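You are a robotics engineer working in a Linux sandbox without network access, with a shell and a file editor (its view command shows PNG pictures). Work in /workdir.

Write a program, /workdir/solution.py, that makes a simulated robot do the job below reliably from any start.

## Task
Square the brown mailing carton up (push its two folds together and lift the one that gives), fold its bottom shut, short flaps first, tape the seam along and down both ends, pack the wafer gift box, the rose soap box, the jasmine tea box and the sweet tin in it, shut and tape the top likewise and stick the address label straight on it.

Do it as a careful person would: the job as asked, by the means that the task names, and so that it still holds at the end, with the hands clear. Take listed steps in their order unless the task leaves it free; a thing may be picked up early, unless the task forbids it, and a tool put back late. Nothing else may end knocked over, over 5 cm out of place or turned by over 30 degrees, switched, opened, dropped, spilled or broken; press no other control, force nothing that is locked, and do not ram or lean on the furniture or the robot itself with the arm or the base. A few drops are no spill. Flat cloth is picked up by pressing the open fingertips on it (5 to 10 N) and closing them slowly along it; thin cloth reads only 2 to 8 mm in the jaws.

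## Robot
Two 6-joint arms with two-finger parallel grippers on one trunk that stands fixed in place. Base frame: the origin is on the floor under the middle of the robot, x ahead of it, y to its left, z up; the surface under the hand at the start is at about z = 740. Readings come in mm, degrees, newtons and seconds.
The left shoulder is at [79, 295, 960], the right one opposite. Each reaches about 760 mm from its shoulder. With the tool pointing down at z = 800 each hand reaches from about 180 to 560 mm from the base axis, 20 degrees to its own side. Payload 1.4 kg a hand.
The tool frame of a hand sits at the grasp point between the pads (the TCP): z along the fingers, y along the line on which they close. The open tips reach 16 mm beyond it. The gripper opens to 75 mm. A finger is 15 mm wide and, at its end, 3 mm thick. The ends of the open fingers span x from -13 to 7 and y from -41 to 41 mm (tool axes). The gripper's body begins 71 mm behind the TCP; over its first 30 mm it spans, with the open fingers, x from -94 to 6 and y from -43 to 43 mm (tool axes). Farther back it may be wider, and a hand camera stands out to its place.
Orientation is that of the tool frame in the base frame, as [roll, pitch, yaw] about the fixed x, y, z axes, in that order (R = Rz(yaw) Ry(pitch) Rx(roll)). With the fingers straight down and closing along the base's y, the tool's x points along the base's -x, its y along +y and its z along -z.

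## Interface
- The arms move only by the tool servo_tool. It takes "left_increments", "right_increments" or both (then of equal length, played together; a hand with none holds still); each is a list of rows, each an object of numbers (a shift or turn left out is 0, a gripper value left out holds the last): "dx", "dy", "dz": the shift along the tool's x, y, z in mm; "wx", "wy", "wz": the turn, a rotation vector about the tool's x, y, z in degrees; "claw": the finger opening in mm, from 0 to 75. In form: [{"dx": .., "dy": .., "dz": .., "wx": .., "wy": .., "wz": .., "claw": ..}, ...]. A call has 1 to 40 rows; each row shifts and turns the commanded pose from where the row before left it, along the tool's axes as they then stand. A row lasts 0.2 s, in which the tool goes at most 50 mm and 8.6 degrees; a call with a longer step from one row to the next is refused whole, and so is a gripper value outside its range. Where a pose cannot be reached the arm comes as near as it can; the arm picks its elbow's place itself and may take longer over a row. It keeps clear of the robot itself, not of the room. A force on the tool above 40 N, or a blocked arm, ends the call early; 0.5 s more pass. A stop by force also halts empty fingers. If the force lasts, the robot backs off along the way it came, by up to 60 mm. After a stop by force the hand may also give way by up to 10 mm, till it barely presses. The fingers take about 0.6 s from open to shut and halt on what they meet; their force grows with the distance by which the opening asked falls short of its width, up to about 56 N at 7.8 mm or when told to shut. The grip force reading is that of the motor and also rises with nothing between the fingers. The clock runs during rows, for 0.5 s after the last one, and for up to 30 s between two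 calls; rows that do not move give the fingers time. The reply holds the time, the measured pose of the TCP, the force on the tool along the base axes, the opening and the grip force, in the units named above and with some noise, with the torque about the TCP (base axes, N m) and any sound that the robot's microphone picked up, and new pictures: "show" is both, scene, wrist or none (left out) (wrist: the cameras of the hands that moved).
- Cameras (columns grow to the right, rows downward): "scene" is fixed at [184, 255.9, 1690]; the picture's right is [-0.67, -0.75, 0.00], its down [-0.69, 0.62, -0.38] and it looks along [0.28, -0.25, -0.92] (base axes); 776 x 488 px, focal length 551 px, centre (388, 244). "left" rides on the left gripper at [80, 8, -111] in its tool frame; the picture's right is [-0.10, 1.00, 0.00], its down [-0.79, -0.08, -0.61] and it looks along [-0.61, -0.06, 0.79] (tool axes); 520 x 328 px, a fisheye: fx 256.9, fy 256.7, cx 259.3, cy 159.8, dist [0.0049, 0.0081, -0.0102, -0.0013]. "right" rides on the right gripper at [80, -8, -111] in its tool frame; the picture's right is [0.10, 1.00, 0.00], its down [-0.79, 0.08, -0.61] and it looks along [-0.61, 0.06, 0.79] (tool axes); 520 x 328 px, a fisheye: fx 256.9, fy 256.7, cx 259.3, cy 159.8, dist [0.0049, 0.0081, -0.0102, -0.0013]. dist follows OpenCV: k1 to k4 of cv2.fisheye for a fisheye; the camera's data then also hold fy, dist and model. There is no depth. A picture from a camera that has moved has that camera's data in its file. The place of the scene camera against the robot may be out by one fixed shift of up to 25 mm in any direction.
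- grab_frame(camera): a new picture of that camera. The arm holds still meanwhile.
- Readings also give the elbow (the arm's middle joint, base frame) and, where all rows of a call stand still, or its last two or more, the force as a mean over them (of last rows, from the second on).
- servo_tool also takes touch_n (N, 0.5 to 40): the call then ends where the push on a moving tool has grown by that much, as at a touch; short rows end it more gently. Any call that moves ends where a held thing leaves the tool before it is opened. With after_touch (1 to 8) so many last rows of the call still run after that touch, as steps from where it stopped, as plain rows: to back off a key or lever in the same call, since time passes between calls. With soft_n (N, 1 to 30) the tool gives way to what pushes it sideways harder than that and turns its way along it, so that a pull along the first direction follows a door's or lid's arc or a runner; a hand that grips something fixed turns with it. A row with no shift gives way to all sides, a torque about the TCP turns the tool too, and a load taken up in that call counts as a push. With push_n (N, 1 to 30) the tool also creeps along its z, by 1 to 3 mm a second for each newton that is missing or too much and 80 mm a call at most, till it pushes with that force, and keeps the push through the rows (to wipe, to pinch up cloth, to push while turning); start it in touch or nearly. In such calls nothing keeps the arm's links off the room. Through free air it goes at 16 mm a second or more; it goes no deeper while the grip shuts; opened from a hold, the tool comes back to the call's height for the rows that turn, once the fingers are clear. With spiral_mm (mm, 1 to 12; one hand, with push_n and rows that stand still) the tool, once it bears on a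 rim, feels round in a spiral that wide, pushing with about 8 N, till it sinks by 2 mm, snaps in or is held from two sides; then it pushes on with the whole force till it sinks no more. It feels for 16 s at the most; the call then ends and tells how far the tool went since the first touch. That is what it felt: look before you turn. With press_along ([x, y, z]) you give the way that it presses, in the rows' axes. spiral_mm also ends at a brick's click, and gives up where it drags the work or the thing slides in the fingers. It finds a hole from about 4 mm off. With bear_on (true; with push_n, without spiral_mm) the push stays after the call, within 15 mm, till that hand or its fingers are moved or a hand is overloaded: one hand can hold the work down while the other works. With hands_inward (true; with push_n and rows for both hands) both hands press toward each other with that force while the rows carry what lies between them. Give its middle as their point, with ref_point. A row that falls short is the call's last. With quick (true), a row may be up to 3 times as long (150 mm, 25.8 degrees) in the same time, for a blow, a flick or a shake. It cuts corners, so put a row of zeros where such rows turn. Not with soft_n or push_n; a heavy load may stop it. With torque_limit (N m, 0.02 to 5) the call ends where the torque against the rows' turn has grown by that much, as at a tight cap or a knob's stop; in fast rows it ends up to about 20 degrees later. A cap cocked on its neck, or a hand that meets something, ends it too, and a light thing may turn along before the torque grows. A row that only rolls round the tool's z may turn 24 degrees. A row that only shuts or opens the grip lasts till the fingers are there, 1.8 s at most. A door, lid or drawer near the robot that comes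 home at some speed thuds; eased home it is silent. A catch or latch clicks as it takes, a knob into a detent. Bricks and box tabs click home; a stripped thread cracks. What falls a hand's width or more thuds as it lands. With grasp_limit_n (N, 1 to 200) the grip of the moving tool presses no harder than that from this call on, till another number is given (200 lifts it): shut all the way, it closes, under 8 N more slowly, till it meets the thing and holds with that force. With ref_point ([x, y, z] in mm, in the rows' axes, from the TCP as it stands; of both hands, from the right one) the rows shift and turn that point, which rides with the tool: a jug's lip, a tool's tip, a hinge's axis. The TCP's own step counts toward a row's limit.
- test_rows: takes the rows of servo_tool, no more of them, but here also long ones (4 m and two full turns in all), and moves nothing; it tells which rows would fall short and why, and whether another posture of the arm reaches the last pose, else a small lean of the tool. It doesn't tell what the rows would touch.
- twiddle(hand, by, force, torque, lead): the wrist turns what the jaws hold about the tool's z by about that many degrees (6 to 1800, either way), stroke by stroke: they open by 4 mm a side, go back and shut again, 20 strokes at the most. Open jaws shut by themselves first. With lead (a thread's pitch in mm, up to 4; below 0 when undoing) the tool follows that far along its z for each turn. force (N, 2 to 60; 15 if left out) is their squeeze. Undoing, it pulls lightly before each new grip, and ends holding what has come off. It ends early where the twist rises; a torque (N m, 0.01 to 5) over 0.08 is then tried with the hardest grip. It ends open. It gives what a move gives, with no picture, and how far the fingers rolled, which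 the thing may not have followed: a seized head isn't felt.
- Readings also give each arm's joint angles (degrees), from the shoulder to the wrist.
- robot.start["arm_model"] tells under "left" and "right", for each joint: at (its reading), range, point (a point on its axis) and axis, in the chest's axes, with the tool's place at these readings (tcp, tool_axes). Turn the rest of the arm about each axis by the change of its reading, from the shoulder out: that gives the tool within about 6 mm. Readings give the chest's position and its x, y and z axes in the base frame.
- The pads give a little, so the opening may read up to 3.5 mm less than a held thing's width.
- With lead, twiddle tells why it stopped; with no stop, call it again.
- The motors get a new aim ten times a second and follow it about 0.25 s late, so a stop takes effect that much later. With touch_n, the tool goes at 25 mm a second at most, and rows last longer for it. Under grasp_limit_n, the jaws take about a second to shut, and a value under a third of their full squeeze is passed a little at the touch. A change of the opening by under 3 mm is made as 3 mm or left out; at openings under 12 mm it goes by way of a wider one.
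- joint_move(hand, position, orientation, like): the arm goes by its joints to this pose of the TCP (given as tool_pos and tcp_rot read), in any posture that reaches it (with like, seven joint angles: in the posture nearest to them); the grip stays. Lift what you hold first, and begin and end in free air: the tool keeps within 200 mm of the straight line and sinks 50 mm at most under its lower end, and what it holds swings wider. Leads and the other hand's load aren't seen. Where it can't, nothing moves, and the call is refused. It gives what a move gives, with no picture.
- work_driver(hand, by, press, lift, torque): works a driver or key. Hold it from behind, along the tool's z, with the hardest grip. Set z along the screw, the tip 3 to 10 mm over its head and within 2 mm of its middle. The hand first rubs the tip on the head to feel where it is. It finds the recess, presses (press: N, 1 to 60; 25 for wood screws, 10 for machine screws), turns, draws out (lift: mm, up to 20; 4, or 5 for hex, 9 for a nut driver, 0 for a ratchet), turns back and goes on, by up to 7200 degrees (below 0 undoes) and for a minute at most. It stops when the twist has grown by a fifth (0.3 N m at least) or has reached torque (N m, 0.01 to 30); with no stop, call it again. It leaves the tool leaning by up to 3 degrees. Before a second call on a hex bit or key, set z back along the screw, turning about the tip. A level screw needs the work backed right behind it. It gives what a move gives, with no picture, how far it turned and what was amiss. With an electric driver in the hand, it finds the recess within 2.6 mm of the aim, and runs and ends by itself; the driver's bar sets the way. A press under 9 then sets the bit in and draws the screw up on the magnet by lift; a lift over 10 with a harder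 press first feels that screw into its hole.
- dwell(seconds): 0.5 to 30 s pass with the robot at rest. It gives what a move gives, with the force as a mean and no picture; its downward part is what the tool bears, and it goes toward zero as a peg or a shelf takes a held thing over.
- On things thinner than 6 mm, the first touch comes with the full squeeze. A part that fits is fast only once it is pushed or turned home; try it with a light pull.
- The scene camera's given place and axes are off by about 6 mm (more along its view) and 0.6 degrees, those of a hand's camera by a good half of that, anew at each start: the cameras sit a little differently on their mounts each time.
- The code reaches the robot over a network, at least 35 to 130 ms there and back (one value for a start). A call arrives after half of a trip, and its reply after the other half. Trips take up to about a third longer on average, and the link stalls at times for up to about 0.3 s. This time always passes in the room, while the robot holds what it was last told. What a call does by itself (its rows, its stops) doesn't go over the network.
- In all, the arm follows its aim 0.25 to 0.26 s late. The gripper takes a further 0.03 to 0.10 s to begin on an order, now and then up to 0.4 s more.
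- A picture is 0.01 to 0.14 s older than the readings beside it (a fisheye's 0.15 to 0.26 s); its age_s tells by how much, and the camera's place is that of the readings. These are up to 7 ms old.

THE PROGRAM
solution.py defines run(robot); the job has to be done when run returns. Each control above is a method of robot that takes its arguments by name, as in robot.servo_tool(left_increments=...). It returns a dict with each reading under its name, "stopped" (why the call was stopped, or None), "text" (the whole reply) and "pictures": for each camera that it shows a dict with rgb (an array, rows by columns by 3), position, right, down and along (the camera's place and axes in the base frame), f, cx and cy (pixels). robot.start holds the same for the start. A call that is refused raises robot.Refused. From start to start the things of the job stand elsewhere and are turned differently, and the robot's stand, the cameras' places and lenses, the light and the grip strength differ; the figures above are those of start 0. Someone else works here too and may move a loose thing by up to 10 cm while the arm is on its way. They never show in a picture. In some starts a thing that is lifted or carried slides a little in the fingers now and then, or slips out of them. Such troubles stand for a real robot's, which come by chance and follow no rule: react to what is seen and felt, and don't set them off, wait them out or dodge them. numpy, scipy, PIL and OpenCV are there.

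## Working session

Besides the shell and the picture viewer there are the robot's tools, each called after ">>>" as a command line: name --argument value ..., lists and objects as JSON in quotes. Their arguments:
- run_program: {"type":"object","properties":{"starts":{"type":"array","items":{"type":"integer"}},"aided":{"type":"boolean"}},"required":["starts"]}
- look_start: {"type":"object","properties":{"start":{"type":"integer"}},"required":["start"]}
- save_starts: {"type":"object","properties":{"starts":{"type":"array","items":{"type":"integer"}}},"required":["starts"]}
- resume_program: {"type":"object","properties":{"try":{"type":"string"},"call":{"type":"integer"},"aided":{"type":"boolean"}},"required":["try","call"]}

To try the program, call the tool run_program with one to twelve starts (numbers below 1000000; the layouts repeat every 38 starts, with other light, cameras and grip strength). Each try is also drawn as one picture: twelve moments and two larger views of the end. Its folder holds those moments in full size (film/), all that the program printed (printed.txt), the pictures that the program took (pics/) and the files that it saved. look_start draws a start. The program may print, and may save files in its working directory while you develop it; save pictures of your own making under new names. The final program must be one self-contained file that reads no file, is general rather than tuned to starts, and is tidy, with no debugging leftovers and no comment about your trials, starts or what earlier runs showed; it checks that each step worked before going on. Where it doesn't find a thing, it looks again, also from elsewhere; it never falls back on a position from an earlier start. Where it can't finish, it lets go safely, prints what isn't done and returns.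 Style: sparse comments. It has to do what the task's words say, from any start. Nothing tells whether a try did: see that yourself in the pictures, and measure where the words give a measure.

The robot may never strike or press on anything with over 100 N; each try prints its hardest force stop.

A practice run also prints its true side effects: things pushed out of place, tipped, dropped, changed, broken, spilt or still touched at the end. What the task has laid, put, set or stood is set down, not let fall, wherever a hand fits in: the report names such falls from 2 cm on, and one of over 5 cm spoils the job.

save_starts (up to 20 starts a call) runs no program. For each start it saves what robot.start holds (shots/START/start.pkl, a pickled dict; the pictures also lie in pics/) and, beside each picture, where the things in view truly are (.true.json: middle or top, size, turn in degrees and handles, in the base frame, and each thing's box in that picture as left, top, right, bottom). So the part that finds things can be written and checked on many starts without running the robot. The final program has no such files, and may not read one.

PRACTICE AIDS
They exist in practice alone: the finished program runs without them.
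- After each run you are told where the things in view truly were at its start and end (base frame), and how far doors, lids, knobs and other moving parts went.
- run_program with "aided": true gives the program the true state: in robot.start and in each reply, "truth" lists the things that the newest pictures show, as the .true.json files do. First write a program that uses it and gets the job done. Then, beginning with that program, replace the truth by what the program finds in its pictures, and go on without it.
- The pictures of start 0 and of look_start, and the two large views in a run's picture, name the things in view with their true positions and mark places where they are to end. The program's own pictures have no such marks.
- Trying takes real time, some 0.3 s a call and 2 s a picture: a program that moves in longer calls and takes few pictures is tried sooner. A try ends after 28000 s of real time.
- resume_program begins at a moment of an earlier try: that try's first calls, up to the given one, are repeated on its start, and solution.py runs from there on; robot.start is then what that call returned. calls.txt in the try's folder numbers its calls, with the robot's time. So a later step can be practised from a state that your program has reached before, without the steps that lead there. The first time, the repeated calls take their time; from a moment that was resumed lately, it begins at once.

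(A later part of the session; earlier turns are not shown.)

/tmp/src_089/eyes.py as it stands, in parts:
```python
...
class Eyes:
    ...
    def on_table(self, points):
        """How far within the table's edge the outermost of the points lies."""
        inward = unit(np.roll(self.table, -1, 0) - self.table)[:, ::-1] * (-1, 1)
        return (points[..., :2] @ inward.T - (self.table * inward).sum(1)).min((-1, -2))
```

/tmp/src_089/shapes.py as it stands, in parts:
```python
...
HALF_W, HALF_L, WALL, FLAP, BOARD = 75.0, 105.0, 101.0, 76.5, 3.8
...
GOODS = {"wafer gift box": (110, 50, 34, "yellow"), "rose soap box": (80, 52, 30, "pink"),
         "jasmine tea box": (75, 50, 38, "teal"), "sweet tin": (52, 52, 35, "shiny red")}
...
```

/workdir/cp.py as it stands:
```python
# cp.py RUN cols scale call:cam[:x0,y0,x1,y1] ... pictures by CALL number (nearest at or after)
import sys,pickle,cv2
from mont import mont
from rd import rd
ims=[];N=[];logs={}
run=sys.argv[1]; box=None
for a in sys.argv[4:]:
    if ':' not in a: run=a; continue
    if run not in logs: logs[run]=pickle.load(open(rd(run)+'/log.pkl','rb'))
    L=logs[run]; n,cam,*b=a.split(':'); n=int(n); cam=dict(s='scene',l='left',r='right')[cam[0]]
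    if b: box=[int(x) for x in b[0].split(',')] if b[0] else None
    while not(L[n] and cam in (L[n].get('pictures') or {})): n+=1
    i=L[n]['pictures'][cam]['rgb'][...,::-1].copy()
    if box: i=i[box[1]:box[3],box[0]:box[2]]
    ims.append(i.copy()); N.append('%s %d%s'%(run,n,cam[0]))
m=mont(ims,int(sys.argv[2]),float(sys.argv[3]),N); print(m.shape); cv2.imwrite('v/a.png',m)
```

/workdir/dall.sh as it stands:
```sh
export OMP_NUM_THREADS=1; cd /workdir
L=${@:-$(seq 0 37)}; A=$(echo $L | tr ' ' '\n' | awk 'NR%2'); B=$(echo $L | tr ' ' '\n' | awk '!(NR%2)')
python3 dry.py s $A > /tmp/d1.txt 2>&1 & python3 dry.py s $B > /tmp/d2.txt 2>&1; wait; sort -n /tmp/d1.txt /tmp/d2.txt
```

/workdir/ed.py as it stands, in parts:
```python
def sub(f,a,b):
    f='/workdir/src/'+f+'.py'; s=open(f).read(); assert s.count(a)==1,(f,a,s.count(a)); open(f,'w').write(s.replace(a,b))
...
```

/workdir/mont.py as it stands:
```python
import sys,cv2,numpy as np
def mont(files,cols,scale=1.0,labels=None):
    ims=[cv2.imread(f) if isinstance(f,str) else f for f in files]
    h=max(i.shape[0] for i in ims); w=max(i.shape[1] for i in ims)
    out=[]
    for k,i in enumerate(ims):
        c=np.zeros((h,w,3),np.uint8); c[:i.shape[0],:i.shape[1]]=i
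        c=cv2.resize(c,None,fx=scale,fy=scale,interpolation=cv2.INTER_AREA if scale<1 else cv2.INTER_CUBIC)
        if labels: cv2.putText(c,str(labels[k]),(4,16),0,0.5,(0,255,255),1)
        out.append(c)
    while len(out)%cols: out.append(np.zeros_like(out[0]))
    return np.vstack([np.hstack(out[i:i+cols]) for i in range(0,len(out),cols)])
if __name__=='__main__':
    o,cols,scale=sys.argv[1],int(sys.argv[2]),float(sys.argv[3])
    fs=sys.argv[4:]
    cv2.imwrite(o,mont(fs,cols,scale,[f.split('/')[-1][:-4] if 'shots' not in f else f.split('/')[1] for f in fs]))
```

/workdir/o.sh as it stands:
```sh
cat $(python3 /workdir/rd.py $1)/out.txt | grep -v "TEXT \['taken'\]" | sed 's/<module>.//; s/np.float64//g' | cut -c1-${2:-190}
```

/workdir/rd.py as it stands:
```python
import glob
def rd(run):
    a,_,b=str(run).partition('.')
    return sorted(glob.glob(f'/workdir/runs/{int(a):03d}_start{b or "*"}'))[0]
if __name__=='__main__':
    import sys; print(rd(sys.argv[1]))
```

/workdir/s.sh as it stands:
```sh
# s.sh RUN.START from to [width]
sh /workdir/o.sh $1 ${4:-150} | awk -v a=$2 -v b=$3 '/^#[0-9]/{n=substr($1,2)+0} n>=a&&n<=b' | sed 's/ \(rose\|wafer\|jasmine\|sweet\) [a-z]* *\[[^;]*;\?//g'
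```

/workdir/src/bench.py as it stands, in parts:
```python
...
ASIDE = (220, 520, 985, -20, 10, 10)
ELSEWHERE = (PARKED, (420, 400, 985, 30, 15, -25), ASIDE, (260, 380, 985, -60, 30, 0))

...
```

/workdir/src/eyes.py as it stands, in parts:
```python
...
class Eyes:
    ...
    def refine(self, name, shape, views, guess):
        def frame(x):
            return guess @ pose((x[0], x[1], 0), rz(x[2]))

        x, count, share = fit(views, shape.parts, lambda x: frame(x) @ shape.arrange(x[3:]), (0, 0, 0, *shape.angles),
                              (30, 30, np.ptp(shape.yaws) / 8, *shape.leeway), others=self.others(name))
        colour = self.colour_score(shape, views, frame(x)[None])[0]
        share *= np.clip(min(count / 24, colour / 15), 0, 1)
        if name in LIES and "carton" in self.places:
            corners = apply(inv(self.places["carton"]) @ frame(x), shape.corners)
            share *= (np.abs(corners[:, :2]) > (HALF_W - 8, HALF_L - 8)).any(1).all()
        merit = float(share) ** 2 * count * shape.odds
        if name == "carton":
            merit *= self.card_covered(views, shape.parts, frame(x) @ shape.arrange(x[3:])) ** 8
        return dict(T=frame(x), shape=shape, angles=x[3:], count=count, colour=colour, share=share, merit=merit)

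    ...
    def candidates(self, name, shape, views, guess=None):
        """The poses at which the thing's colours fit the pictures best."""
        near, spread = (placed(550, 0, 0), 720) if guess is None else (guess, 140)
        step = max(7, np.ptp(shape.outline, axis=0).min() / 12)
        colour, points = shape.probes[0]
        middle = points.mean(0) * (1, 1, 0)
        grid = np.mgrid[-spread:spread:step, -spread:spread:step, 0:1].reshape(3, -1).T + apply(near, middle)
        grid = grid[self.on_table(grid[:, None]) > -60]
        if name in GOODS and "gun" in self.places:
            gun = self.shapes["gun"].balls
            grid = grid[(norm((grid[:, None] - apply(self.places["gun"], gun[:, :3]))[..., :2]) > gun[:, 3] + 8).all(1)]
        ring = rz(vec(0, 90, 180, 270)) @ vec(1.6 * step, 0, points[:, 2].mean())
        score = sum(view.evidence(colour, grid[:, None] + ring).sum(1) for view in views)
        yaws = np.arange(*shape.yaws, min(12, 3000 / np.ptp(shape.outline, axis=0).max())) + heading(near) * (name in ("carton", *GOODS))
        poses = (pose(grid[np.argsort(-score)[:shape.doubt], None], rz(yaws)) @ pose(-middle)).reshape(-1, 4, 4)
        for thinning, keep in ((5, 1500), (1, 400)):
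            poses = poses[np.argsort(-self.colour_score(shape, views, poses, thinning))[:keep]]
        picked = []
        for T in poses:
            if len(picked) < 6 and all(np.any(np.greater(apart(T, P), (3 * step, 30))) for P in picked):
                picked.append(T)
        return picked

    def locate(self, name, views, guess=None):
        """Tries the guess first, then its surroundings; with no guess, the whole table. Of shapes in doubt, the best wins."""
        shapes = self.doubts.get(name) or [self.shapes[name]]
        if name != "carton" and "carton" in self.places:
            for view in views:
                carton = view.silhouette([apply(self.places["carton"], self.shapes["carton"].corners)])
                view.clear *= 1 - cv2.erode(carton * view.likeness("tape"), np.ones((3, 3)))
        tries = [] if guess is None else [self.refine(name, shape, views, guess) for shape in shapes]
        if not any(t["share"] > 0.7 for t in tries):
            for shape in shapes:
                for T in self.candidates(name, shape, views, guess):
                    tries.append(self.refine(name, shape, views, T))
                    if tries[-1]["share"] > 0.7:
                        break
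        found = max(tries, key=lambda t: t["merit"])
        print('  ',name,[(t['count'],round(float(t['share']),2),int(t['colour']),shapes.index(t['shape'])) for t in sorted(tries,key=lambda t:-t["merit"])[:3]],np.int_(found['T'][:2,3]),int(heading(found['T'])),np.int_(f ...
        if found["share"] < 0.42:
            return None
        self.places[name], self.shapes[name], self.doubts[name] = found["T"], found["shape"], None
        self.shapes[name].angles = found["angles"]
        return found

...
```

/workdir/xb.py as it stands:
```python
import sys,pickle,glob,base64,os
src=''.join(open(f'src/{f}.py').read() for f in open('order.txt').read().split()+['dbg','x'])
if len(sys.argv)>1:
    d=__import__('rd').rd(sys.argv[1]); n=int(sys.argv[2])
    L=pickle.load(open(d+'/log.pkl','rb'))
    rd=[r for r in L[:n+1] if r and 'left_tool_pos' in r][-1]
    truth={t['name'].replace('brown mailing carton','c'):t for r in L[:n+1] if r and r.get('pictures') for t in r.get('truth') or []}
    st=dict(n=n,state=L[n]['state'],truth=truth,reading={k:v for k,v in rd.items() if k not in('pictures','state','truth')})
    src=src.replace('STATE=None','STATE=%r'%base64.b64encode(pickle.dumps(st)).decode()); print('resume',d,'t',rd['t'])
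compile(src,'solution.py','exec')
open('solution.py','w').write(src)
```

```bash
cd /workdir && sh s.sh 089.111 392 440 230 | grep -E "^   (gun|carton)|shift|TROUBLE|=== |pick/grip" | cut -c1-150 | head -30; python3 cp.py 89.111 3 0.7 232:scene 265:scene 309:scene 2>&1 | tail -1; sh s.sh 089.111 226 275 900 | grep -oE "(gun|inside)[^;]*;" | uniq | sort | uniq -c
```

```text
   gun [(71, 0.55, 29, 0), (73, 0.43, 35, 0), (78, 0.41, 35, 0)] [ 467 -304] 108 []
=== TROUBLE in seal: the gun cannot be brought to its place [bring] at call 398 (no readings)
=== 4 seal ['bottom'] round at call 404
   carton [(744, 0.89, 155, 0), (740, 0.89, 155, 1), (612, 0.73, 142, 10)] [406 -37] 14 [ 0 87 89 88 89]
   gun [(235, 0.94, 66, 0), (119, 0.55, 44, 0), (67, 0.33, 29, 1)] [ 480 -289] 142 []
   carton [(748, 0.89, 154, 0)] [406 -37] 14 [ 0 87 89 88 89]
   gun [(233, 0.93, 66, 0)] [ 480 -289] 142 []
   shift gun right  cost 0.1 [ 480 -289] 142 -> [ 485 -315] 82 z [-0.2  0.  -1. ]
   gun [(113, 0.81, 39, 0)] [ 482 -289] 142 []
#413 pick/grip r t 647.3 [ 526 -303  773] e [-2 -4  1] F [-1.9 -0.6  0.8] op 21.8
   gun [(150, 0.82, 48, 0)] [ 481 -316] 82 []
   carton [(765, 0.9, 155, 0)] [405 -35] 14 [ 0 88 89 88 89]
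   gun [(148, 0.77, 50, 0)] [ 481 -316] 82 []
#434 pick/grip r t 671.4 [ 490 -375  765] e [-5 -6 -1] F [-0.8 -0.1  0.4] op 21.8
(342, 1629, 3)
      1 inside [405 -42 911] 105.0 ;
      1 inside [408 -54 911] 109.0 ;
```

View /workdir/v/a.png

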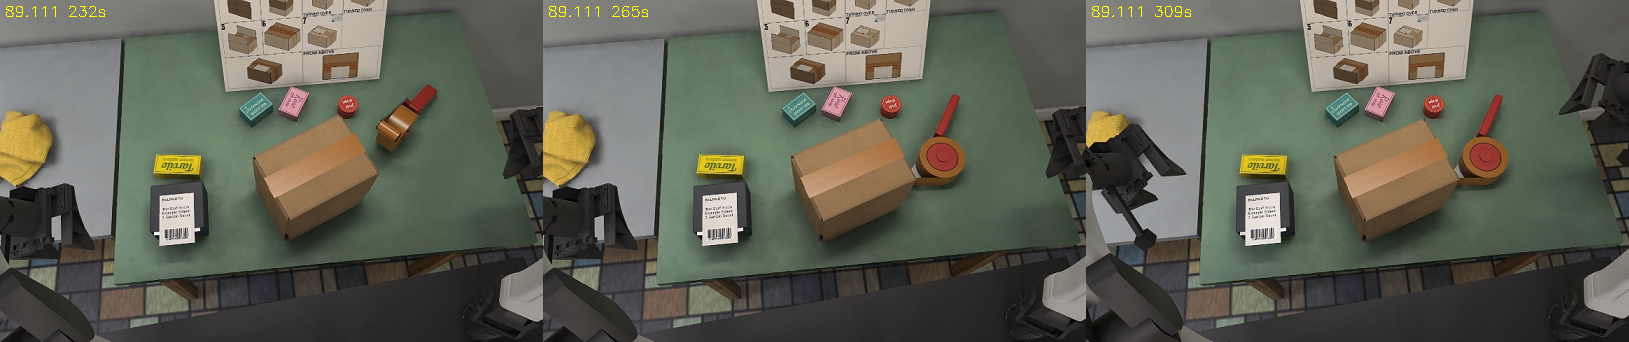

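```bash
cd /workdir && cat > /tmp/e.py <<'E'
from ed import *
sub('eyes','''            share *= (np.abs(corners[:, :2]) > (HALF_W - 8, HALF_L - 8)).any(1).all()''','''            share *= (np.abs(corners[:, :2]) + (8 if name in GOODS else 40) > (HALF_W, HALF_L)).any(1).all()''')
sub('eyes','''        if found["share"] < 0.42:''','''        if found["share"] < 0.42 or name not in GOODS and found["merit"] < 8:''')
sub('eyes','''self.on_table(grid[:, None]) > -60]''','''self.on_table(grid[:, None]) > (-60 if name in GOODS else -120)]''')
sub('bench','''ASIDE, (260, 380, 985, -60, 30, 0))''','''ASIDE, (260, 380, 985, -60, 30, 0), (60, 575, 990, 15, 0, 0))''')
E
python3 - < /tmp/e.py; cat src/carton.py
```

```text
# ---------------------------------------------------------------- making up the carton

WORK_YAW = 20
LOOSE = (8, 10, 10, 10, 10)
FOLDS = ((0, 0, 0, 0), (0, 85, 0, 85), (0, 85, 0, 0), (0, 0, 0, 85), (0, 85, 0, 35), (0, 35, 0, 85),
         (35, 88, 0, 88), (0, 88, 45, 88), (45, 88, 45, 88))
FLAT_MIDDLE = vec(0, -HALF_W, 0)


def shut_carton(end):
    """It is given better odds, since a tape's edges look like those of half-open flaps."""
    shape = carton_shape(end, (90,) * 4, (2, 6, 1, 6, 1))
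    shape.odds = 1.6
    return shape


class Folder(Bench):
    """Erects the carton, folds its flaps and turns it."""

    flat_spot = doubted = None

    def find_spot(self):
        """A place within good reach of both hands where the carton can be turned round."""
        circle = rz(np.arange(0, 360, 15))[:, :, 0]

        def rate(p):
            room = min(self.elbow_room(p[None], "flat carton", *LIES) - 135, self.eyes.on_table(p + 90 * circle))
            stretch = max(norm(p[:2] - (60, 300)) - 545, 0)
            crowd = sum(self.room.gap(p[None], 135, self.room.solids.keys() - {name}) < 0 for name in GOODS)
            return np.interp(room, (-100, 0, 12, 35), (-400, 0, 12, 19)) - 3 * crowd - 0.12 * norm((p[:2] - (410, -50)) * (1, 0.6)) - 0.2 * stretch

        x, y, _ = max(vec(*product(range(330, 500, 10), range(-260, 80, 10), [TABLE])), key=rate)
        self.spot = placed(x, y, np.interp(y, (-150, -80), (0, WORK_YAW)))

    def find_flat_spot(self):
        """A place for the flat carton where both hands get at its folds. The way there is kept free."""
        F = self.eyes.places["flat carton"]
        things = {name: self.footprint(name, T) for name, T in self.eyes.places.items() if name != "flat carton"}

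        def needed(G):
            return [block(G, (-30, -325, -50), (100, 210, 50))] + [
                block(blend(F, G, s), (-127, -255, -50), (127, 105, 50)) for s in (0.5, 1)]

        def cost(G):
            blocks = needed(G)
            gaps = {name: min(block_gap(b, points).min() for b in blocks) for name, points in things.items()}
            overhang = -self.eyes.on_table(apply(G, [(-75, 125, 0), (-75, -275, 0)]))
            overlap = max(0, overhang, 5 - gaps["feeder"], 5 - gaps.get("leaflet", 5))
            return (norm((apply(G, FLAT_MIDDLE) - (405, -70, TABLE)) * (1, 0.6, 1)) + 3 * abs(heading(G))
                    + 30 * sum(gaps[name] < 0 for name in GOODS) + 20 * overlap)

        grid = product(range(315, 481, 15), range(-310, 31, 20), (0, -8, 8, -16))
        self.flat_spot = min((placed(*p) @ pose(-FLAT_MIDDLE) for p in grid), key=cost)
        if cost(F) < cost(self.flat_spot) + 45:
            self.flat_spot = F
        behind_carton = block(pose(self.spot[:3, 3]), (0, -65, -50), (180, 55, 50))
        self.reserved = needed(self.flat_spot) + [behind_carton]

    def slide_flat(self):
        """Drags the flat carton to its place under the fingertips."""
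        arms = self.arms

        def paths(option):
            x, (y, spread), leans = option
            ways = {}
            for h, lean in zip(HANDS, leans):
                T = blend(F, self.flat_spot, np.linspace(0, 1, 6)) @ tips(FLAT_MIDDLE + (x, y + spread * SIDE[h], 10), down(0, lean, -20 * SIDE[h]))
                way = (T[-1] - T[0])[:3, 3]
                way /= max(norm(way), 10)
                ways[h] = np.array([raised(T[0], 45), raised(T[0], 6), pressing(h, T[0], -5 * UP),
                                    *(pressing(h, shifted(P, 7 * way), 2.5 * way - 5 * UP) for P in T),
                                    pressing(h, T[-1], -4 * UP), raised(T[-1], 45)])
            return ways

        for _ in range(4):
            self.park(*HANDS)
            F = self.look("flat carton")
            if near(F @ pose(FLAT_MIDDLE), self.flat_spot @ pose(FLAT_MIDDLE), 12, 4):
                return
            ways = paths(choose(product((0, 40, 80, -40, 105), ((0, 95), (60, 95), (-60, 95), (90, 70)), ((8, 8), (25, 25), (18, -5))),
                                lambda o: arms.ease_both(paths(o), ("table", "flat carton"), 0), "slide the carton"))
            for h in HANDS:
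                arms.travel(h, ways[h][0], claw=0)
            for part in (np.s_[1:3], np.s_[3:-2], np.s_[-2:]):
                arms.move({h: ways[h][part] for h in HANDS}, speed=60, rest=1)
            self.note("flat carton", self.flat_spot)
        self.park(*HANDS)
        self.look("flat carton")

    def packing_spot(self):
        """The work spot, with the carton's long side facing the right shoulder."""
        x, y = self.spot[:2, 3]
        return placed(x, y, atan(y + 300, x - 60) - 3)

    def carton(self, *shapes):
        """Looks at the carton with the hands out of the way."""
        self.note("carton", self.eyes.places["carton"], *shapes)
        self.park(*HANDS)
        return self.look("carton")

    def confirm(self):
        """Makes sure that the carton is still there when the hands arrive. A full look since the last doubt overrules this one."""
        S = self.eyes.places["carton"]
        if self.eyes.carton_moved() and (self.doubted is None or not near(S, self.doubted, 8, 4)):
            self.doubted = S
            raise Trouble("the carton is not where it was")

    def let_go(self):
        """Leaves room for flaps that spring up."""
        if "carton" in self.eyes.places and self.eyes.shapes["carton"].angles[1] > 70:
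            self.room.solids["carton"] += carton_shape(self.eyes.shapes["carton"].end, FOLDS[-1]).blocks(self.eyes.places["carton"])
        super().let_go()

    def flaps(self, end):
        """How far the far, left, near and right flaps are folded in."""
        shape = self.eyes.shapes["carton"]
        self.carton(shape, shut_carton(end), *(carton_shape(end, a, LOOSE, shape.angles[0]) for a in FOLDS))
        return self.eyes.shapes["carton"].angles[1:]

    def square_up(self):
        """The carton only gives if the fingertips push level with its creases, so the jaws are opened to suit."""
        arms = self.arms
        fold = {LEFT: HALF_L, RIGHT: -HALF_L - 2 * HALF_W}
        crease = {LEFT: 3.5, RIGHT: 8.0}
        level = dict.fromkeys(HANDS, 0.0)
        slide = np.clip(self.flat_spot[1, 3] + 230, 0, 70)

        def opening(h, style):
            return max(crease[h] / sin(style[1]) - 6, 0)

        def finger(h, style, inward, z=0, angle=0):
            (x, roll, lean), r, late = style, opening(h, style) / 2 + 3, max(angle - 30, 0) / 60
            inward, roll = inward + SIDE[h] * slide * late, roll + (38 - roll) * late
            if h == RIGHT:
                inward, z = inward + 2 * HALF_W * (1 - cos(angle)), z + 2 * HALF_W * sin(angle) - angle / 6
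            elif late:
                z += 4
            at = (x, fold[h] - SIDE[h] * (inward - r * cos(roll)), level[h] + z + r * sin(roll))
            return F @ tips(at, down(0, lean * late, -SIDE[h] * roll))

        def pushing(h, inward, angle, force):
            T = finger(h, style[h], inward, 0, angle)
            return pressing(h, T, -SIDE[h] * force * F[:3, 1] - 2 * UP * (angle <= 30 * (h == LEFT)))

        def rate(h, style):
            poses = [finger(h, style, -14), finger(h, style, 5), finger(h, style, 0, 0, 90)]
            room = arms.ease(h, poses, ("table", "flat carton"), opening(h, style), other=False)
            return min(room, 8) - 0.1 * abs(style[1] - 22) - 0.05 * abs(style[2])

        def styles(x):
            return {h: max(product([x], (16, 22, 30), (0, 15, -15)), key=lambda s: rate(h, s)) for h in HANDS}

        def span():
            return (arms.at(LEFT) - arms.at(RIGHT))[:3, 3] @ F[:3, 1]

        if "carton" in self.eyes.places:
            return True
        for _ in range(4):
            F = planned = self.eyes.places["flat carton"]
            style = choose(map(styles, (0, 15, -15, 30, -30)), lambda s: min(rate(h, s[h]) for h in HANDS), "get at the folds", 4)
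            for h in HANDS:
                arms.travel(h, finger(h, style[h], -14, 60), claw=opening(h, style[h]), rest=1)
            F = self.look("flat carton")
            if near(F, planned, 15, 5) and all(near(arms.aim[h], finger(h, style[h], -14, 60), 40, 10) for h in HANDS):
                break
        arms.move({h: [finger(h, style[h], -14, z) for z in (50, 12)] for h in HANDS})
        arms.move({h: pressing(h, finger(h, style[h], -14, -2), -3 * UP) for h in HANDS}, speed=40, rest=1)
        level = {h: (arms.at(h) - finger(h, style[h], 0))[2, 3] for h in HANDS}
        arms.move({h: [pushing(h, 0, 0, 0), pushing(h, 10, 0, 2)] for h in HANDS}, speed=40, rest=1)
        flat = span()
        arms.move({h: [pushing(h, 5, a, n) for a, n in ((10, 5), (22, 9), (30, 13))] for h in HANDS}, speed=70, rest=1)
        print('level', level, 'gave', flat - span())
        if flat - span() < 21:
            arms.move({h: [pushing(h, 0, 0, 0), finger(h, style[h], -14, 60)] for h in HANDS}, speed=70)
            raise Trouble("the carton did not give")
        arms.move({h: [pushing(h, 3, a, n) for a, n in ((45, 8), (60, 5), (75, 4), (90, 3))] for h in HANDS}, speed=70)
        self.forget("flat carton")
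        self.reserved = []
        self.note("carton", F @ pose((0, -slide, 0)), carton_shape("lying"))
        self.break_creases(style[RIGHT][0], style[RIGHT][2], level[RIGHT])

    def break_creases(self, x, lean, level):
        """Presses the opened carton over the other way, so that it springs back to square."""
        arms, F = self.arms, self.eyes.places["carton"]

        def corner(angle, force, above=0):
            roll = np.interp(angle, (90, 135), (35, 14))
            y = -HALF_L - 2 * HALF_W * cos(angle) + 38 - 24 * cos(roll)
            z = level + 2 * BOARD + 2 * HALF_W * sin(angle) - 22 * sin(roll) + above
            return pressing(RIGHT, F @ tips((x, y, z), down(0, lean, roll)), force * (0.25 * sin(angle) ** 4 * F[:3, 1] - UP))

        arms.go(RIGHT, corner(88, 0, 8), claw=44, speed=60, rest=1)
        arms.go(RIGHT, [corner(90, 5), corner(94, 11)], speed=60)
        arms.go(LEFT, shifted(arms.at(LEFT), F[:3, :3] @ vec(0, 45, 50)), speed=80)
        self.note("carton", F, carton_shape("lying", shear=10))
        self.park(LEFT)
        arms.go(RIGHT, [corner(a, n) for a, n in ((108, 11), (122, 10), (135, 9))], speed=70, rest=20)
        arms.go(RIGHT, [corner(a, n) for a, n in ((128, 5), (115, 4), (100, 2), (90, 0))] + [corner(85, 0, 45)], speed=90)
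        self.note("carton", F, carton_shape("lying", leeway=(15, 1, 1, 1, 1)))

    def stand_up(self, end):
        """Takes the lying carton by its upper near flap, and stands it on its far end at the work spot."""
        arms, F = self.arms, self.carton()
        lying, standing = self.eyes.shapes["carton"], carton_shape(end, leeway=(15, 3, 3, 3, 3))
        if lying.end == end:
            return True
        heel = vec(RIM[end] - WALL / 2, 0, 0)
        spot = self.spot if end == "bottom" else self.packing_spot()
        upright = spot @ pose((-OUT_W, 0, 0), ry(90)) @ pose(-heel)
        shear = lying.angles[0]

        def pinch(body, bend, slant, y, out=0):
            z = vec(cos(slant), sin(slant), 0)
            hinge = body @ pose((-WALL / 2, y + 2 * HALF_W * sin(shear), 2 * HALF_W * cos(shear) + 1.5 * BOARD), ry(bend))
            return hinge @ pose((-58 - out, 0, 0), axes(z, np.sign(slant) * np.cross(z, UP)))

        def path(steep, slant, y):
            first, last = pinch(F, steep, slant, y), pinch(upright, 0, slant, y)
            poses = []
            for s, lift in zip((0, 0.15, 0.3, 0.5, 0.7, 0.85, 1), (15, 15, 20, 30, 35, 35, 35)):
                bend = max(steep - 90 * s, 3)
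                yaw = s * wrap(heading(spot) - heading(F))
                T = pinch(F @ pose(UP * lift, rz(yaw)) @ about(heel, ry(90 * s)), bend, slant, y)
                T[:2, 3] = blend(first, last, s)[:2, 3]
                poses.append(T)
            return poses + [last]

        def entry(steep, slant, y):
            T = pose(pinch(F, 0, slant, y)[:3, 3], pinch(F, steep, slant, y)[:3, :3])
            return [shifted(T, F[:3, :3] @ vec(x, 0, z)) for x, z in ((-40, 70), (-40, 16), (-3, 12))]

        def leave(steep, slant, y):
            return pose(pinch(upright, -2, slant, y, 42)[:3, 3], pinch(upright, -30, slant, y)[:3, :3])

        def rate(option):
            y, steep, slant, hand = option
            way = steep, -SIDE[hand] * slant, y
            return arms.ease(hand, entry(*way) + path(*way) + [leave(*way)], ("carton",), 60, other=False)

        y, steep, slant, hand = choose(product((0, -20, 20), (25, 35, 45), (45, 32, 58), (RIGHT, LEFT)), rate, "stand the carton up", 4)
        way = steep, -SIDE[hand] * slant, y
        self.make_way(hand, entry(*way) + path(*way))
        arms.travel(hand, entry(*way)[0], claw=60)
        self.confirm()
        arms.go(hand, entry(*way)[1:], speed=70)
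        if not 0.8 < arms.grip(hand, 0) < 9:
            arms.go(hand, entry(*way)[::-1], claw=60, speed=70)
            raise Trouble("the flap is not in the fingers")
        self.note("carton", F, lying, standing)
        arms.go(hand, path(*way)[:-1], speed=120, turn=25)
        arms.go(hand, path(*way)[-1], speed=40, rest=1)
        arms.grip(hand, 55)
        arms.go(hand, leave(*way), speed=120)
        self.note("carton", spot, standing, lying)

    def fold_short(self, end):
        """Both hands pinch the short flaps to square the carton, then push them far enough in that they stay level.
        If the carton slides, one finger comes too near its hinge and lags; both then try again farther along."""
        arms, S = self.arms, self.eyes.places["carton"]
        hinge, deepest = RIM[end] - BOARD, 148 if end == "bottom" else 140
        shear = self.eyes.shapes["carton"].angles[0]

        def finger(h, lean, angle, opening, frame=self.spot, shear=0):
            roll, r = np.interp(angle, (0, 45), (0, 20)), 50
            out = BOARD / 2 + np.interp(opening, (0, 8), (0, BOARD / 2))
            at = (-28, SIDE[h] * (HALF_L - r * sin(angle) + out * cos(angle)) - 28 * sin(shear), hinge + r * cos(angle) + out * sin(angle))
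            return frame @ tips(at, down(shear, lean, -SIDE[h] * roll)) @ pose((0, -SIDE[h] * opening / 2, 0))

        def folding(h, angle, force):
            return pressing(h, finger(h, lean, angle, 30, S), force * (S[:3, :3] @ vec(0, -SIDE[h] * cos(angle), -sin(angle))))

        def above(h, lean):
            return raised(finger(h, lean + 20 * (end == "bottom"), 0, 0, S, shear), 44)

        def rate(lean):
            return arms.ease_both({h: np.array([above(h, lean)] + [finger(h, lean, a, 30) for a in (0, 30, 60, 90, deepest)])
                                   for h in HANDS}, ("carton",), 30)

        lean = choose((10, 15, 20, 25, 30, 0), rate, "fold the short flaps")
        for h in (RIGHT, LEFT):
            arms.travel(h, above(h, lean), claw=70)
        self.confirm()
        arms.move({h: finger(h, lean, 0, 0, S, shear) for h in HANDS}, speed=100)
        arms.move(dict(arms.aim), claw=0)
        if max(map(arms.opening, HANDS)) > 0.8:
            S = self.spot
        arms.move({h: finger(h, lean, 0, 0, S) for h in HANDS}, speed=70, rest=1)
        self.note("carton", S, carton_shape(end, (0, 85, 0, 85), LOOSE))
        arms.move({h: finger(h, lean, 0, 20, S) for h in HANDS}, claw=30, rest=2)
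        stages = (8, 4), (18, 8), (35, 9), (60, 8), (90, 7), (115, 7), (135, 7), (deepest, 7)
        for first in (0, 3, 3):
            arms.move({h: [folding(h, *stage) for stage in stages[first:]] for h in HANDS}, speed=50, rest=40)
            lag = (arms.at(RIGHT) - arms.at(LEFT))[2, 3]
            print('   lag', lag)
            if abs(lag) < 30:
                break
            S = S @ pose((0, 12 * np.sign(lag), 0))
            arms.move({h: [finger(h, lean, a, 30, S) for a in (100, 45)] for h in HANDS}, speed=100)
        arms.move({h: [finger(h, lean, 100, 30, S), raised(finger(h, lean + 20, 60, 30, S), 80)] for h in HANDS}, speed=120)

    def fold_long(self, end):
        """The long flaps jam on short ones that stand proud, so the right hand keeps those down till the left one
        has turned the far flap well over them. The left hand then steadies the carton, and ends holding both flaps."""
        arms, S = self.arms, self.eyes.places["carton"]
        far, close = (min(a, 58) * (a > 10) for a in self.eyes.shapes["carton"].angles[1::2])
        along = {LEFT: 85, RIGHT: 35}

        def finger(h, angle, roll, opening, r=54, inward=0, downward=0, lean=50):
            x, z = HALF_W - r * sin(angle) + BOARD * cos(angle), RIM[end] + r * cos(angle) + BOARD * sin(angle)
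            T = S @ pose((SIDE[h] * x, along[h], z), ry(-roll)) @ tips((-SIDE[h] * opening / 2, 0, 6), down(-90 * SIDE[h], lean))
            return pressing(h, T, S[:3, :3] @ vec(-SIDE[h] * inward, -SIDE[h] * 0.3 * inward, -downward))

        def folding(angle, roll, opening, force):
            return shifted(finger(LEFT, angle, roll, opening, 54, force * cos(angle), force * sin(angle)), -1.1 * force * S[:3, 1])

        def twisting(lean, angle, inward=0, downward=4.5):
            T = finger(LEFT, angle, angle, BOARD, 52, inward, 0, lean)
            return pressing(LEFT, T, -downward * UP, apply(inv(T) @ S, (0, 60, RIM[end])))

        def astride(h, opening, force):
            T = shifted(finger(h, 90, 0, opening, HALF_W - opening / 2), -15 * S[:3, 1])
            return [raised(T, 16), pressing(h, T, -force * UP)]

        def pushing(lean, far, aim, force, lag=0, opening=30):
            r, way = np.interp(aim, (30, 50, 90), (54, 50, 42)), aim - 0.6 * lag
            return {LEFT: twisting(lean, far, force * cos(way), 1.5),
                    RIGHT: finger(RIGHT, aim, 15, opening, r, force * cos(way), force * sin(way))}

        def push_flat(angle):
            """A flap that stalls is caught on a short flap or on the left finger; the far flap goes down or up to free it."""
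            force, lag, stalls = 8.5 - angle / 12, 0, 0
            while angle < 68:
                aim, last = min(angle + 25, 90), angle
                arms.move(pushing(lean, 60 if stalls % 2 and angle < 42 else 46, aim, force, lag), speed=70, turn=25)
                angle = max(atan(tip(RIGHT, 17)[0] - shift() + HALF_W, tip(RIGHT, 17)[2]) + 6, 0)
                print('   near flap', int(angle), round(force), stalls, int(shift()))
                force, lag = min(force + 0.1 * (aim - angle), 13), np.clip(aim - angle, 0, 25)
                stalls += angle < last + 8
                if stalls > 4:
                    raise Trouble("the long flaps jam")
            for far, opening in ((50, 30), (60, 14)):
                arms.move(pushing(lean, far, 90, 10, 0, opening), claw={RIGHT: opening}, speed=70, turn=25)

        def holding(roll):
            return S @ tips([(-32, 0, RIM[end] + 100), (-46, 0, RIM[end] - 14)], down(0, vec(25, 14), roll))

        def rate(option):
            lean, roll = option
            stages = [{LEFT: np.array([twisting(lean, a, 0, 0) for a in (0, 45)]), RIGHT: holding(roll)}]
            return min(arms.ease_both(poses, ("carton",), 30) for poses in stages + [pushing(lean, 55, a, 8) for a in (25, 60, 90)])

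        def tip(h, y=0):
            return apply(inv(S) @ arms.at(h), (-2, y, 16)) - RIM[end] * UP

        def shift():
            return tip(LEFT)[0] + 57 * arms.at(LEFT)[2, 1] - HALF_W

        lean, roll = choose(product((66, 62, 57, 52), (0, 5)), rate, "fold the long flaps", 2)
        pinch, hold = twisting(lean, far, 0, 0), holding(roll)
        arms.travel(LEFT, pinch @ pose(-50 * UP), claw=50 - far / 4)
        self.confirm()
        arms.go(LEFT, pinch, speed=80)
        if not 0.8 < arms.grip(LEFT, 0) < 9:
            raise Trouble("the flap is not in the fingers")
        if max(far, close) < 35:
            arms.go(LEFT, twisting(lean, 0, 0, 0), speed=60, turn=25)
            arms.travel(RIGHT, hold[0], claw=75)
            arms.go(RIGHT, hold[1], speed=120)
            arms.go(LEFT, [twisting(lean, a) for a in (5, 20, 33, 45)], speed=60, turn=25)
            arms.go(RIGHT, hold[0], speed=150)
        else:
            arms.go(LEFT, twisting(lean, 45, 0, 1), speed=60, turn=25)
        print('   far flap', arms.opening(LEFT), tip(LEFT))
        if arms.opening(LEFT) > 10:
            arms.go(LEFT, pinch, speed=60, turn=25)
            raise Trouble("the far flap jams")
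        arms.travel(RIGHT, raised(finger(RIGHT, 0, 15, BOARD), 45), claw=50)
        arms.go(RIGHT, finger(RIGHT, 0, 15, BOARD), speed=100)
        arms.go(RIGHT, [finger(RIGHT, a, 15, 30) for a in (0, close)], claw=30, speed=30)
        push_flat(close)
        offset = shift() - tip(RIGHT)[0]
        pic('scene')
        arms.go(LEFT, [folding(62, 50, 32, 6.5), folding(66, 12, 32, 7)], claw=32, speed=80)
        arms.go(LEFT, [folding(angle, 0, 52, force) for angle, force in ((70, 8), (78, 12), (88, 13))], claw=52, speed=60, rest=10)
        pic('scene')
        print('   shifted', tip(RIGHT)[0] + offset)
        S, level = S @ pose((np.clip(tip(RIGHT)[0] + offset, -20, 10), 0, 0)), tip(RIGHT, 9)[2]
        arms.go(RIGHT, raised(finger(RIGHT, 90, 15, 14, 42), 14), speed=100)
        arms.go(RIGHT, astride(RIGHT, 26, 12), claw=26, speed=80, rest=5)
        proud = tip(RIGHT)[2] - level
        print('   proud', proud)
        pic('scene')
        arms.go(LEFT, [raised(finger(LEFT, 90, 0, 52), 8), *astride(LEFT, 46, 14)], claw=46, speed=80, rest=3)
        away = astride(RIGHT, 26, 0)[0]
        arms.go(RIGHT, [away, shifted(away, S[:3, :3] @ vec(0, -70, 50))], speed=100)
        pic('scene')
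        self.note("carton", S, shut_carton(end))
        if abs(tip(LEFT)[2] - 7) > 13 or proud > 7:
            raise Trouble("the long flaps are not down")

    def squeeze(self, middles, leans, half, force, roll, wide=0, hover=70):
        """Both hands' paths for pressing on opposite walls while the middle between them moves."""
        paths = {}
        for h in HANDS:
            def finger(k, out=0):
                return middles[k] @ tips((0, SIDE[h] * (half + 3 + out), 0), down(0, leans[h][k], -SIDE[h] * roll))

            pressed = [pressing(h, finger(k), -SIDE[h] * force * T[:3, 1]) for k, T in enumerate(middles)]
            paths[h] = np.array([raised(finger(0, 20 + wide), hover), finger(0, 20 + wide), finger(0, 3), *pressed,
                                 finger(-1, 20), raised(finger(-1, 30), 25)])
        return paths

    def carry(self, paths):
        for h in HANDS:
            self.arms.travel(h, paths[h][0], claw=0)
        self.confirm()
        self.arms.move({h: p[1] for h, p in paths.items()}, speed=120)
        self.arms.move({h: p[2:-2] for h, p in paths.items()}, speed=70, turn=30, rest=1)
        self.arms.move({h: p[-2:] for h, p in paths.items()}, speed=120)

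    def turn(self, yaw):
        """Turns the carton at the work spot till it heads that way. A squeeze sets it square to the fingers."""
        for _ in range(8):
            S, shape = self.carton(), self.eyes.shapes["carton"]
            height = min(RIM[shape.end] - 30, 135)
            roll, hover = (22, 70) if shape.angles[1] > 70 else (35, 115)
            wanted = wrap(yaw - heading(S) - 30) + 30
            if abs(wanted) < 12 and near(S, self.spot, 35, 360):
                self.note("carton", S @ pose(R=rz(180 * (cos(yaw) < 0))))
                return True

            def stroke(option):
                _, line, first, last, half, lean = option
                lines = np.linspace(first, last, 8)
                middles = pose(np.linspace(S[:3, 3], self.spot[:3, 3], 8) + height * UP, rz(lines))
                leans = {h: lean[h == RIGHT] - 0.45 * SIDE[h] * lines for h in HANDS}
                return self.squeeze(middles, leans, half, 7, roll, (half + 25) / cos(first - line) - half - 25, hover)

            options = set()
            for quarter, limit, lean in product(range(4), (46, 40, 34, 28, 18), ((8, 8), (15, 25), (25, 15), (30, 38))):
                line = wrap(heading(S) + 90 * quarter)
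                first, last = np.clip((line, line + wanted), -limit, limit)
                miss = abs(line + wanted - last)
                if abs(first - line) < (36 if quarter % 2 else 28) and miss < max(abs(wanted) - 10, 8):
                    options.add((miss + 0.1 * abs(line) + sum(lean), line, first, last, OUT_W if quarter % 2 else OUT_L, lean))
            option = choose(sorted(options), lambda o: self.arms.ease_both(stroke(o), ("carton",), 0), "turn the carton", 3)
            self.carry(stroke(option))
            self.note("carton", pose(self.spot[:3, 3], rz(option[3] - option[1]) @ S[:3, :3]))
        raise Trouble("the carton will not turn")

    def tip_over(self):
        """Lifts the carton by the near top corners of its ends, so that it swings, and lays it on its far side."""
        self.carton()
        if self.eyes.shapes["carton"].end != "bottom":
            return True
        self.turn(WORK_YAW)
        S = self.eyes.places["carton"]
        outcomes = carton_shape("tipped"), carton_shape("top"), shut_carton("bottom")
        pivot, edge = vec(-56, 0, 146), vec(OUT_W, 0, 0)
        tilts, lifts = vec(0, 8, 20, 35, 50, 62, 75, 90), (0, 3, 6, 10, 10, 2, 0, 0)

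        def swing(option):
            leans, yaw, back = option
            goal = pose(self.spot[:3, 3], rz(yaw)) @ pose((-back, 0, 0))
            middles = [blend(S, goal, min(tilt / 50, 1)) @ pose(apply(about(edge, ry(tilt)), pivot) + lift * UP)
                       for tilt, lift in zip(tilts, lifts)]
            leans = dict.fromkeys(HANDS, np.interp(tilts, (0, 50, 90), leans))
            return self.squeeze(middles, leans, OUT_L, 9, 28), goal @ pose((OUT_W + HALF_TUBE, 0, 0))

        paths, lying = swing(choose(product(((30, -10, 0), (25, 0, 10), (20, 10, 20)), (15, 0, -15, -30), (170,)),
                                    lambda o: self.arms.ease_both(swing(o)[0], ("carton",), 0), "turn the carton over"))
        self.note("carton", S, *outcomes[::-1])
        self.carry(paths)
        self.note("carton", lying, *outcomes)
```

```bash
cd /workdir && export OMP_NUM_THREADS=1 && python3 xb.py && FAST=1 sh dall.sh 3 20 25 0 2>&1 | tail -6; cp -r src /tmp/src_090
```

```text
0 spot [410. -50.] steps 16 |
3 spot [ 380. -120.] steps 16 |   slide the carton -1.3 (40 (90 70 |  ease left -1: spare 14 at 0 [-46 63 48 50 110 0]; feeder -3 at [ 8 26 |
20 spot [ 340. -170.] steps 16 |   stand the carton up 1.9 (20 35 5 |
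25 spot [410. -90.] steps 16 |
```

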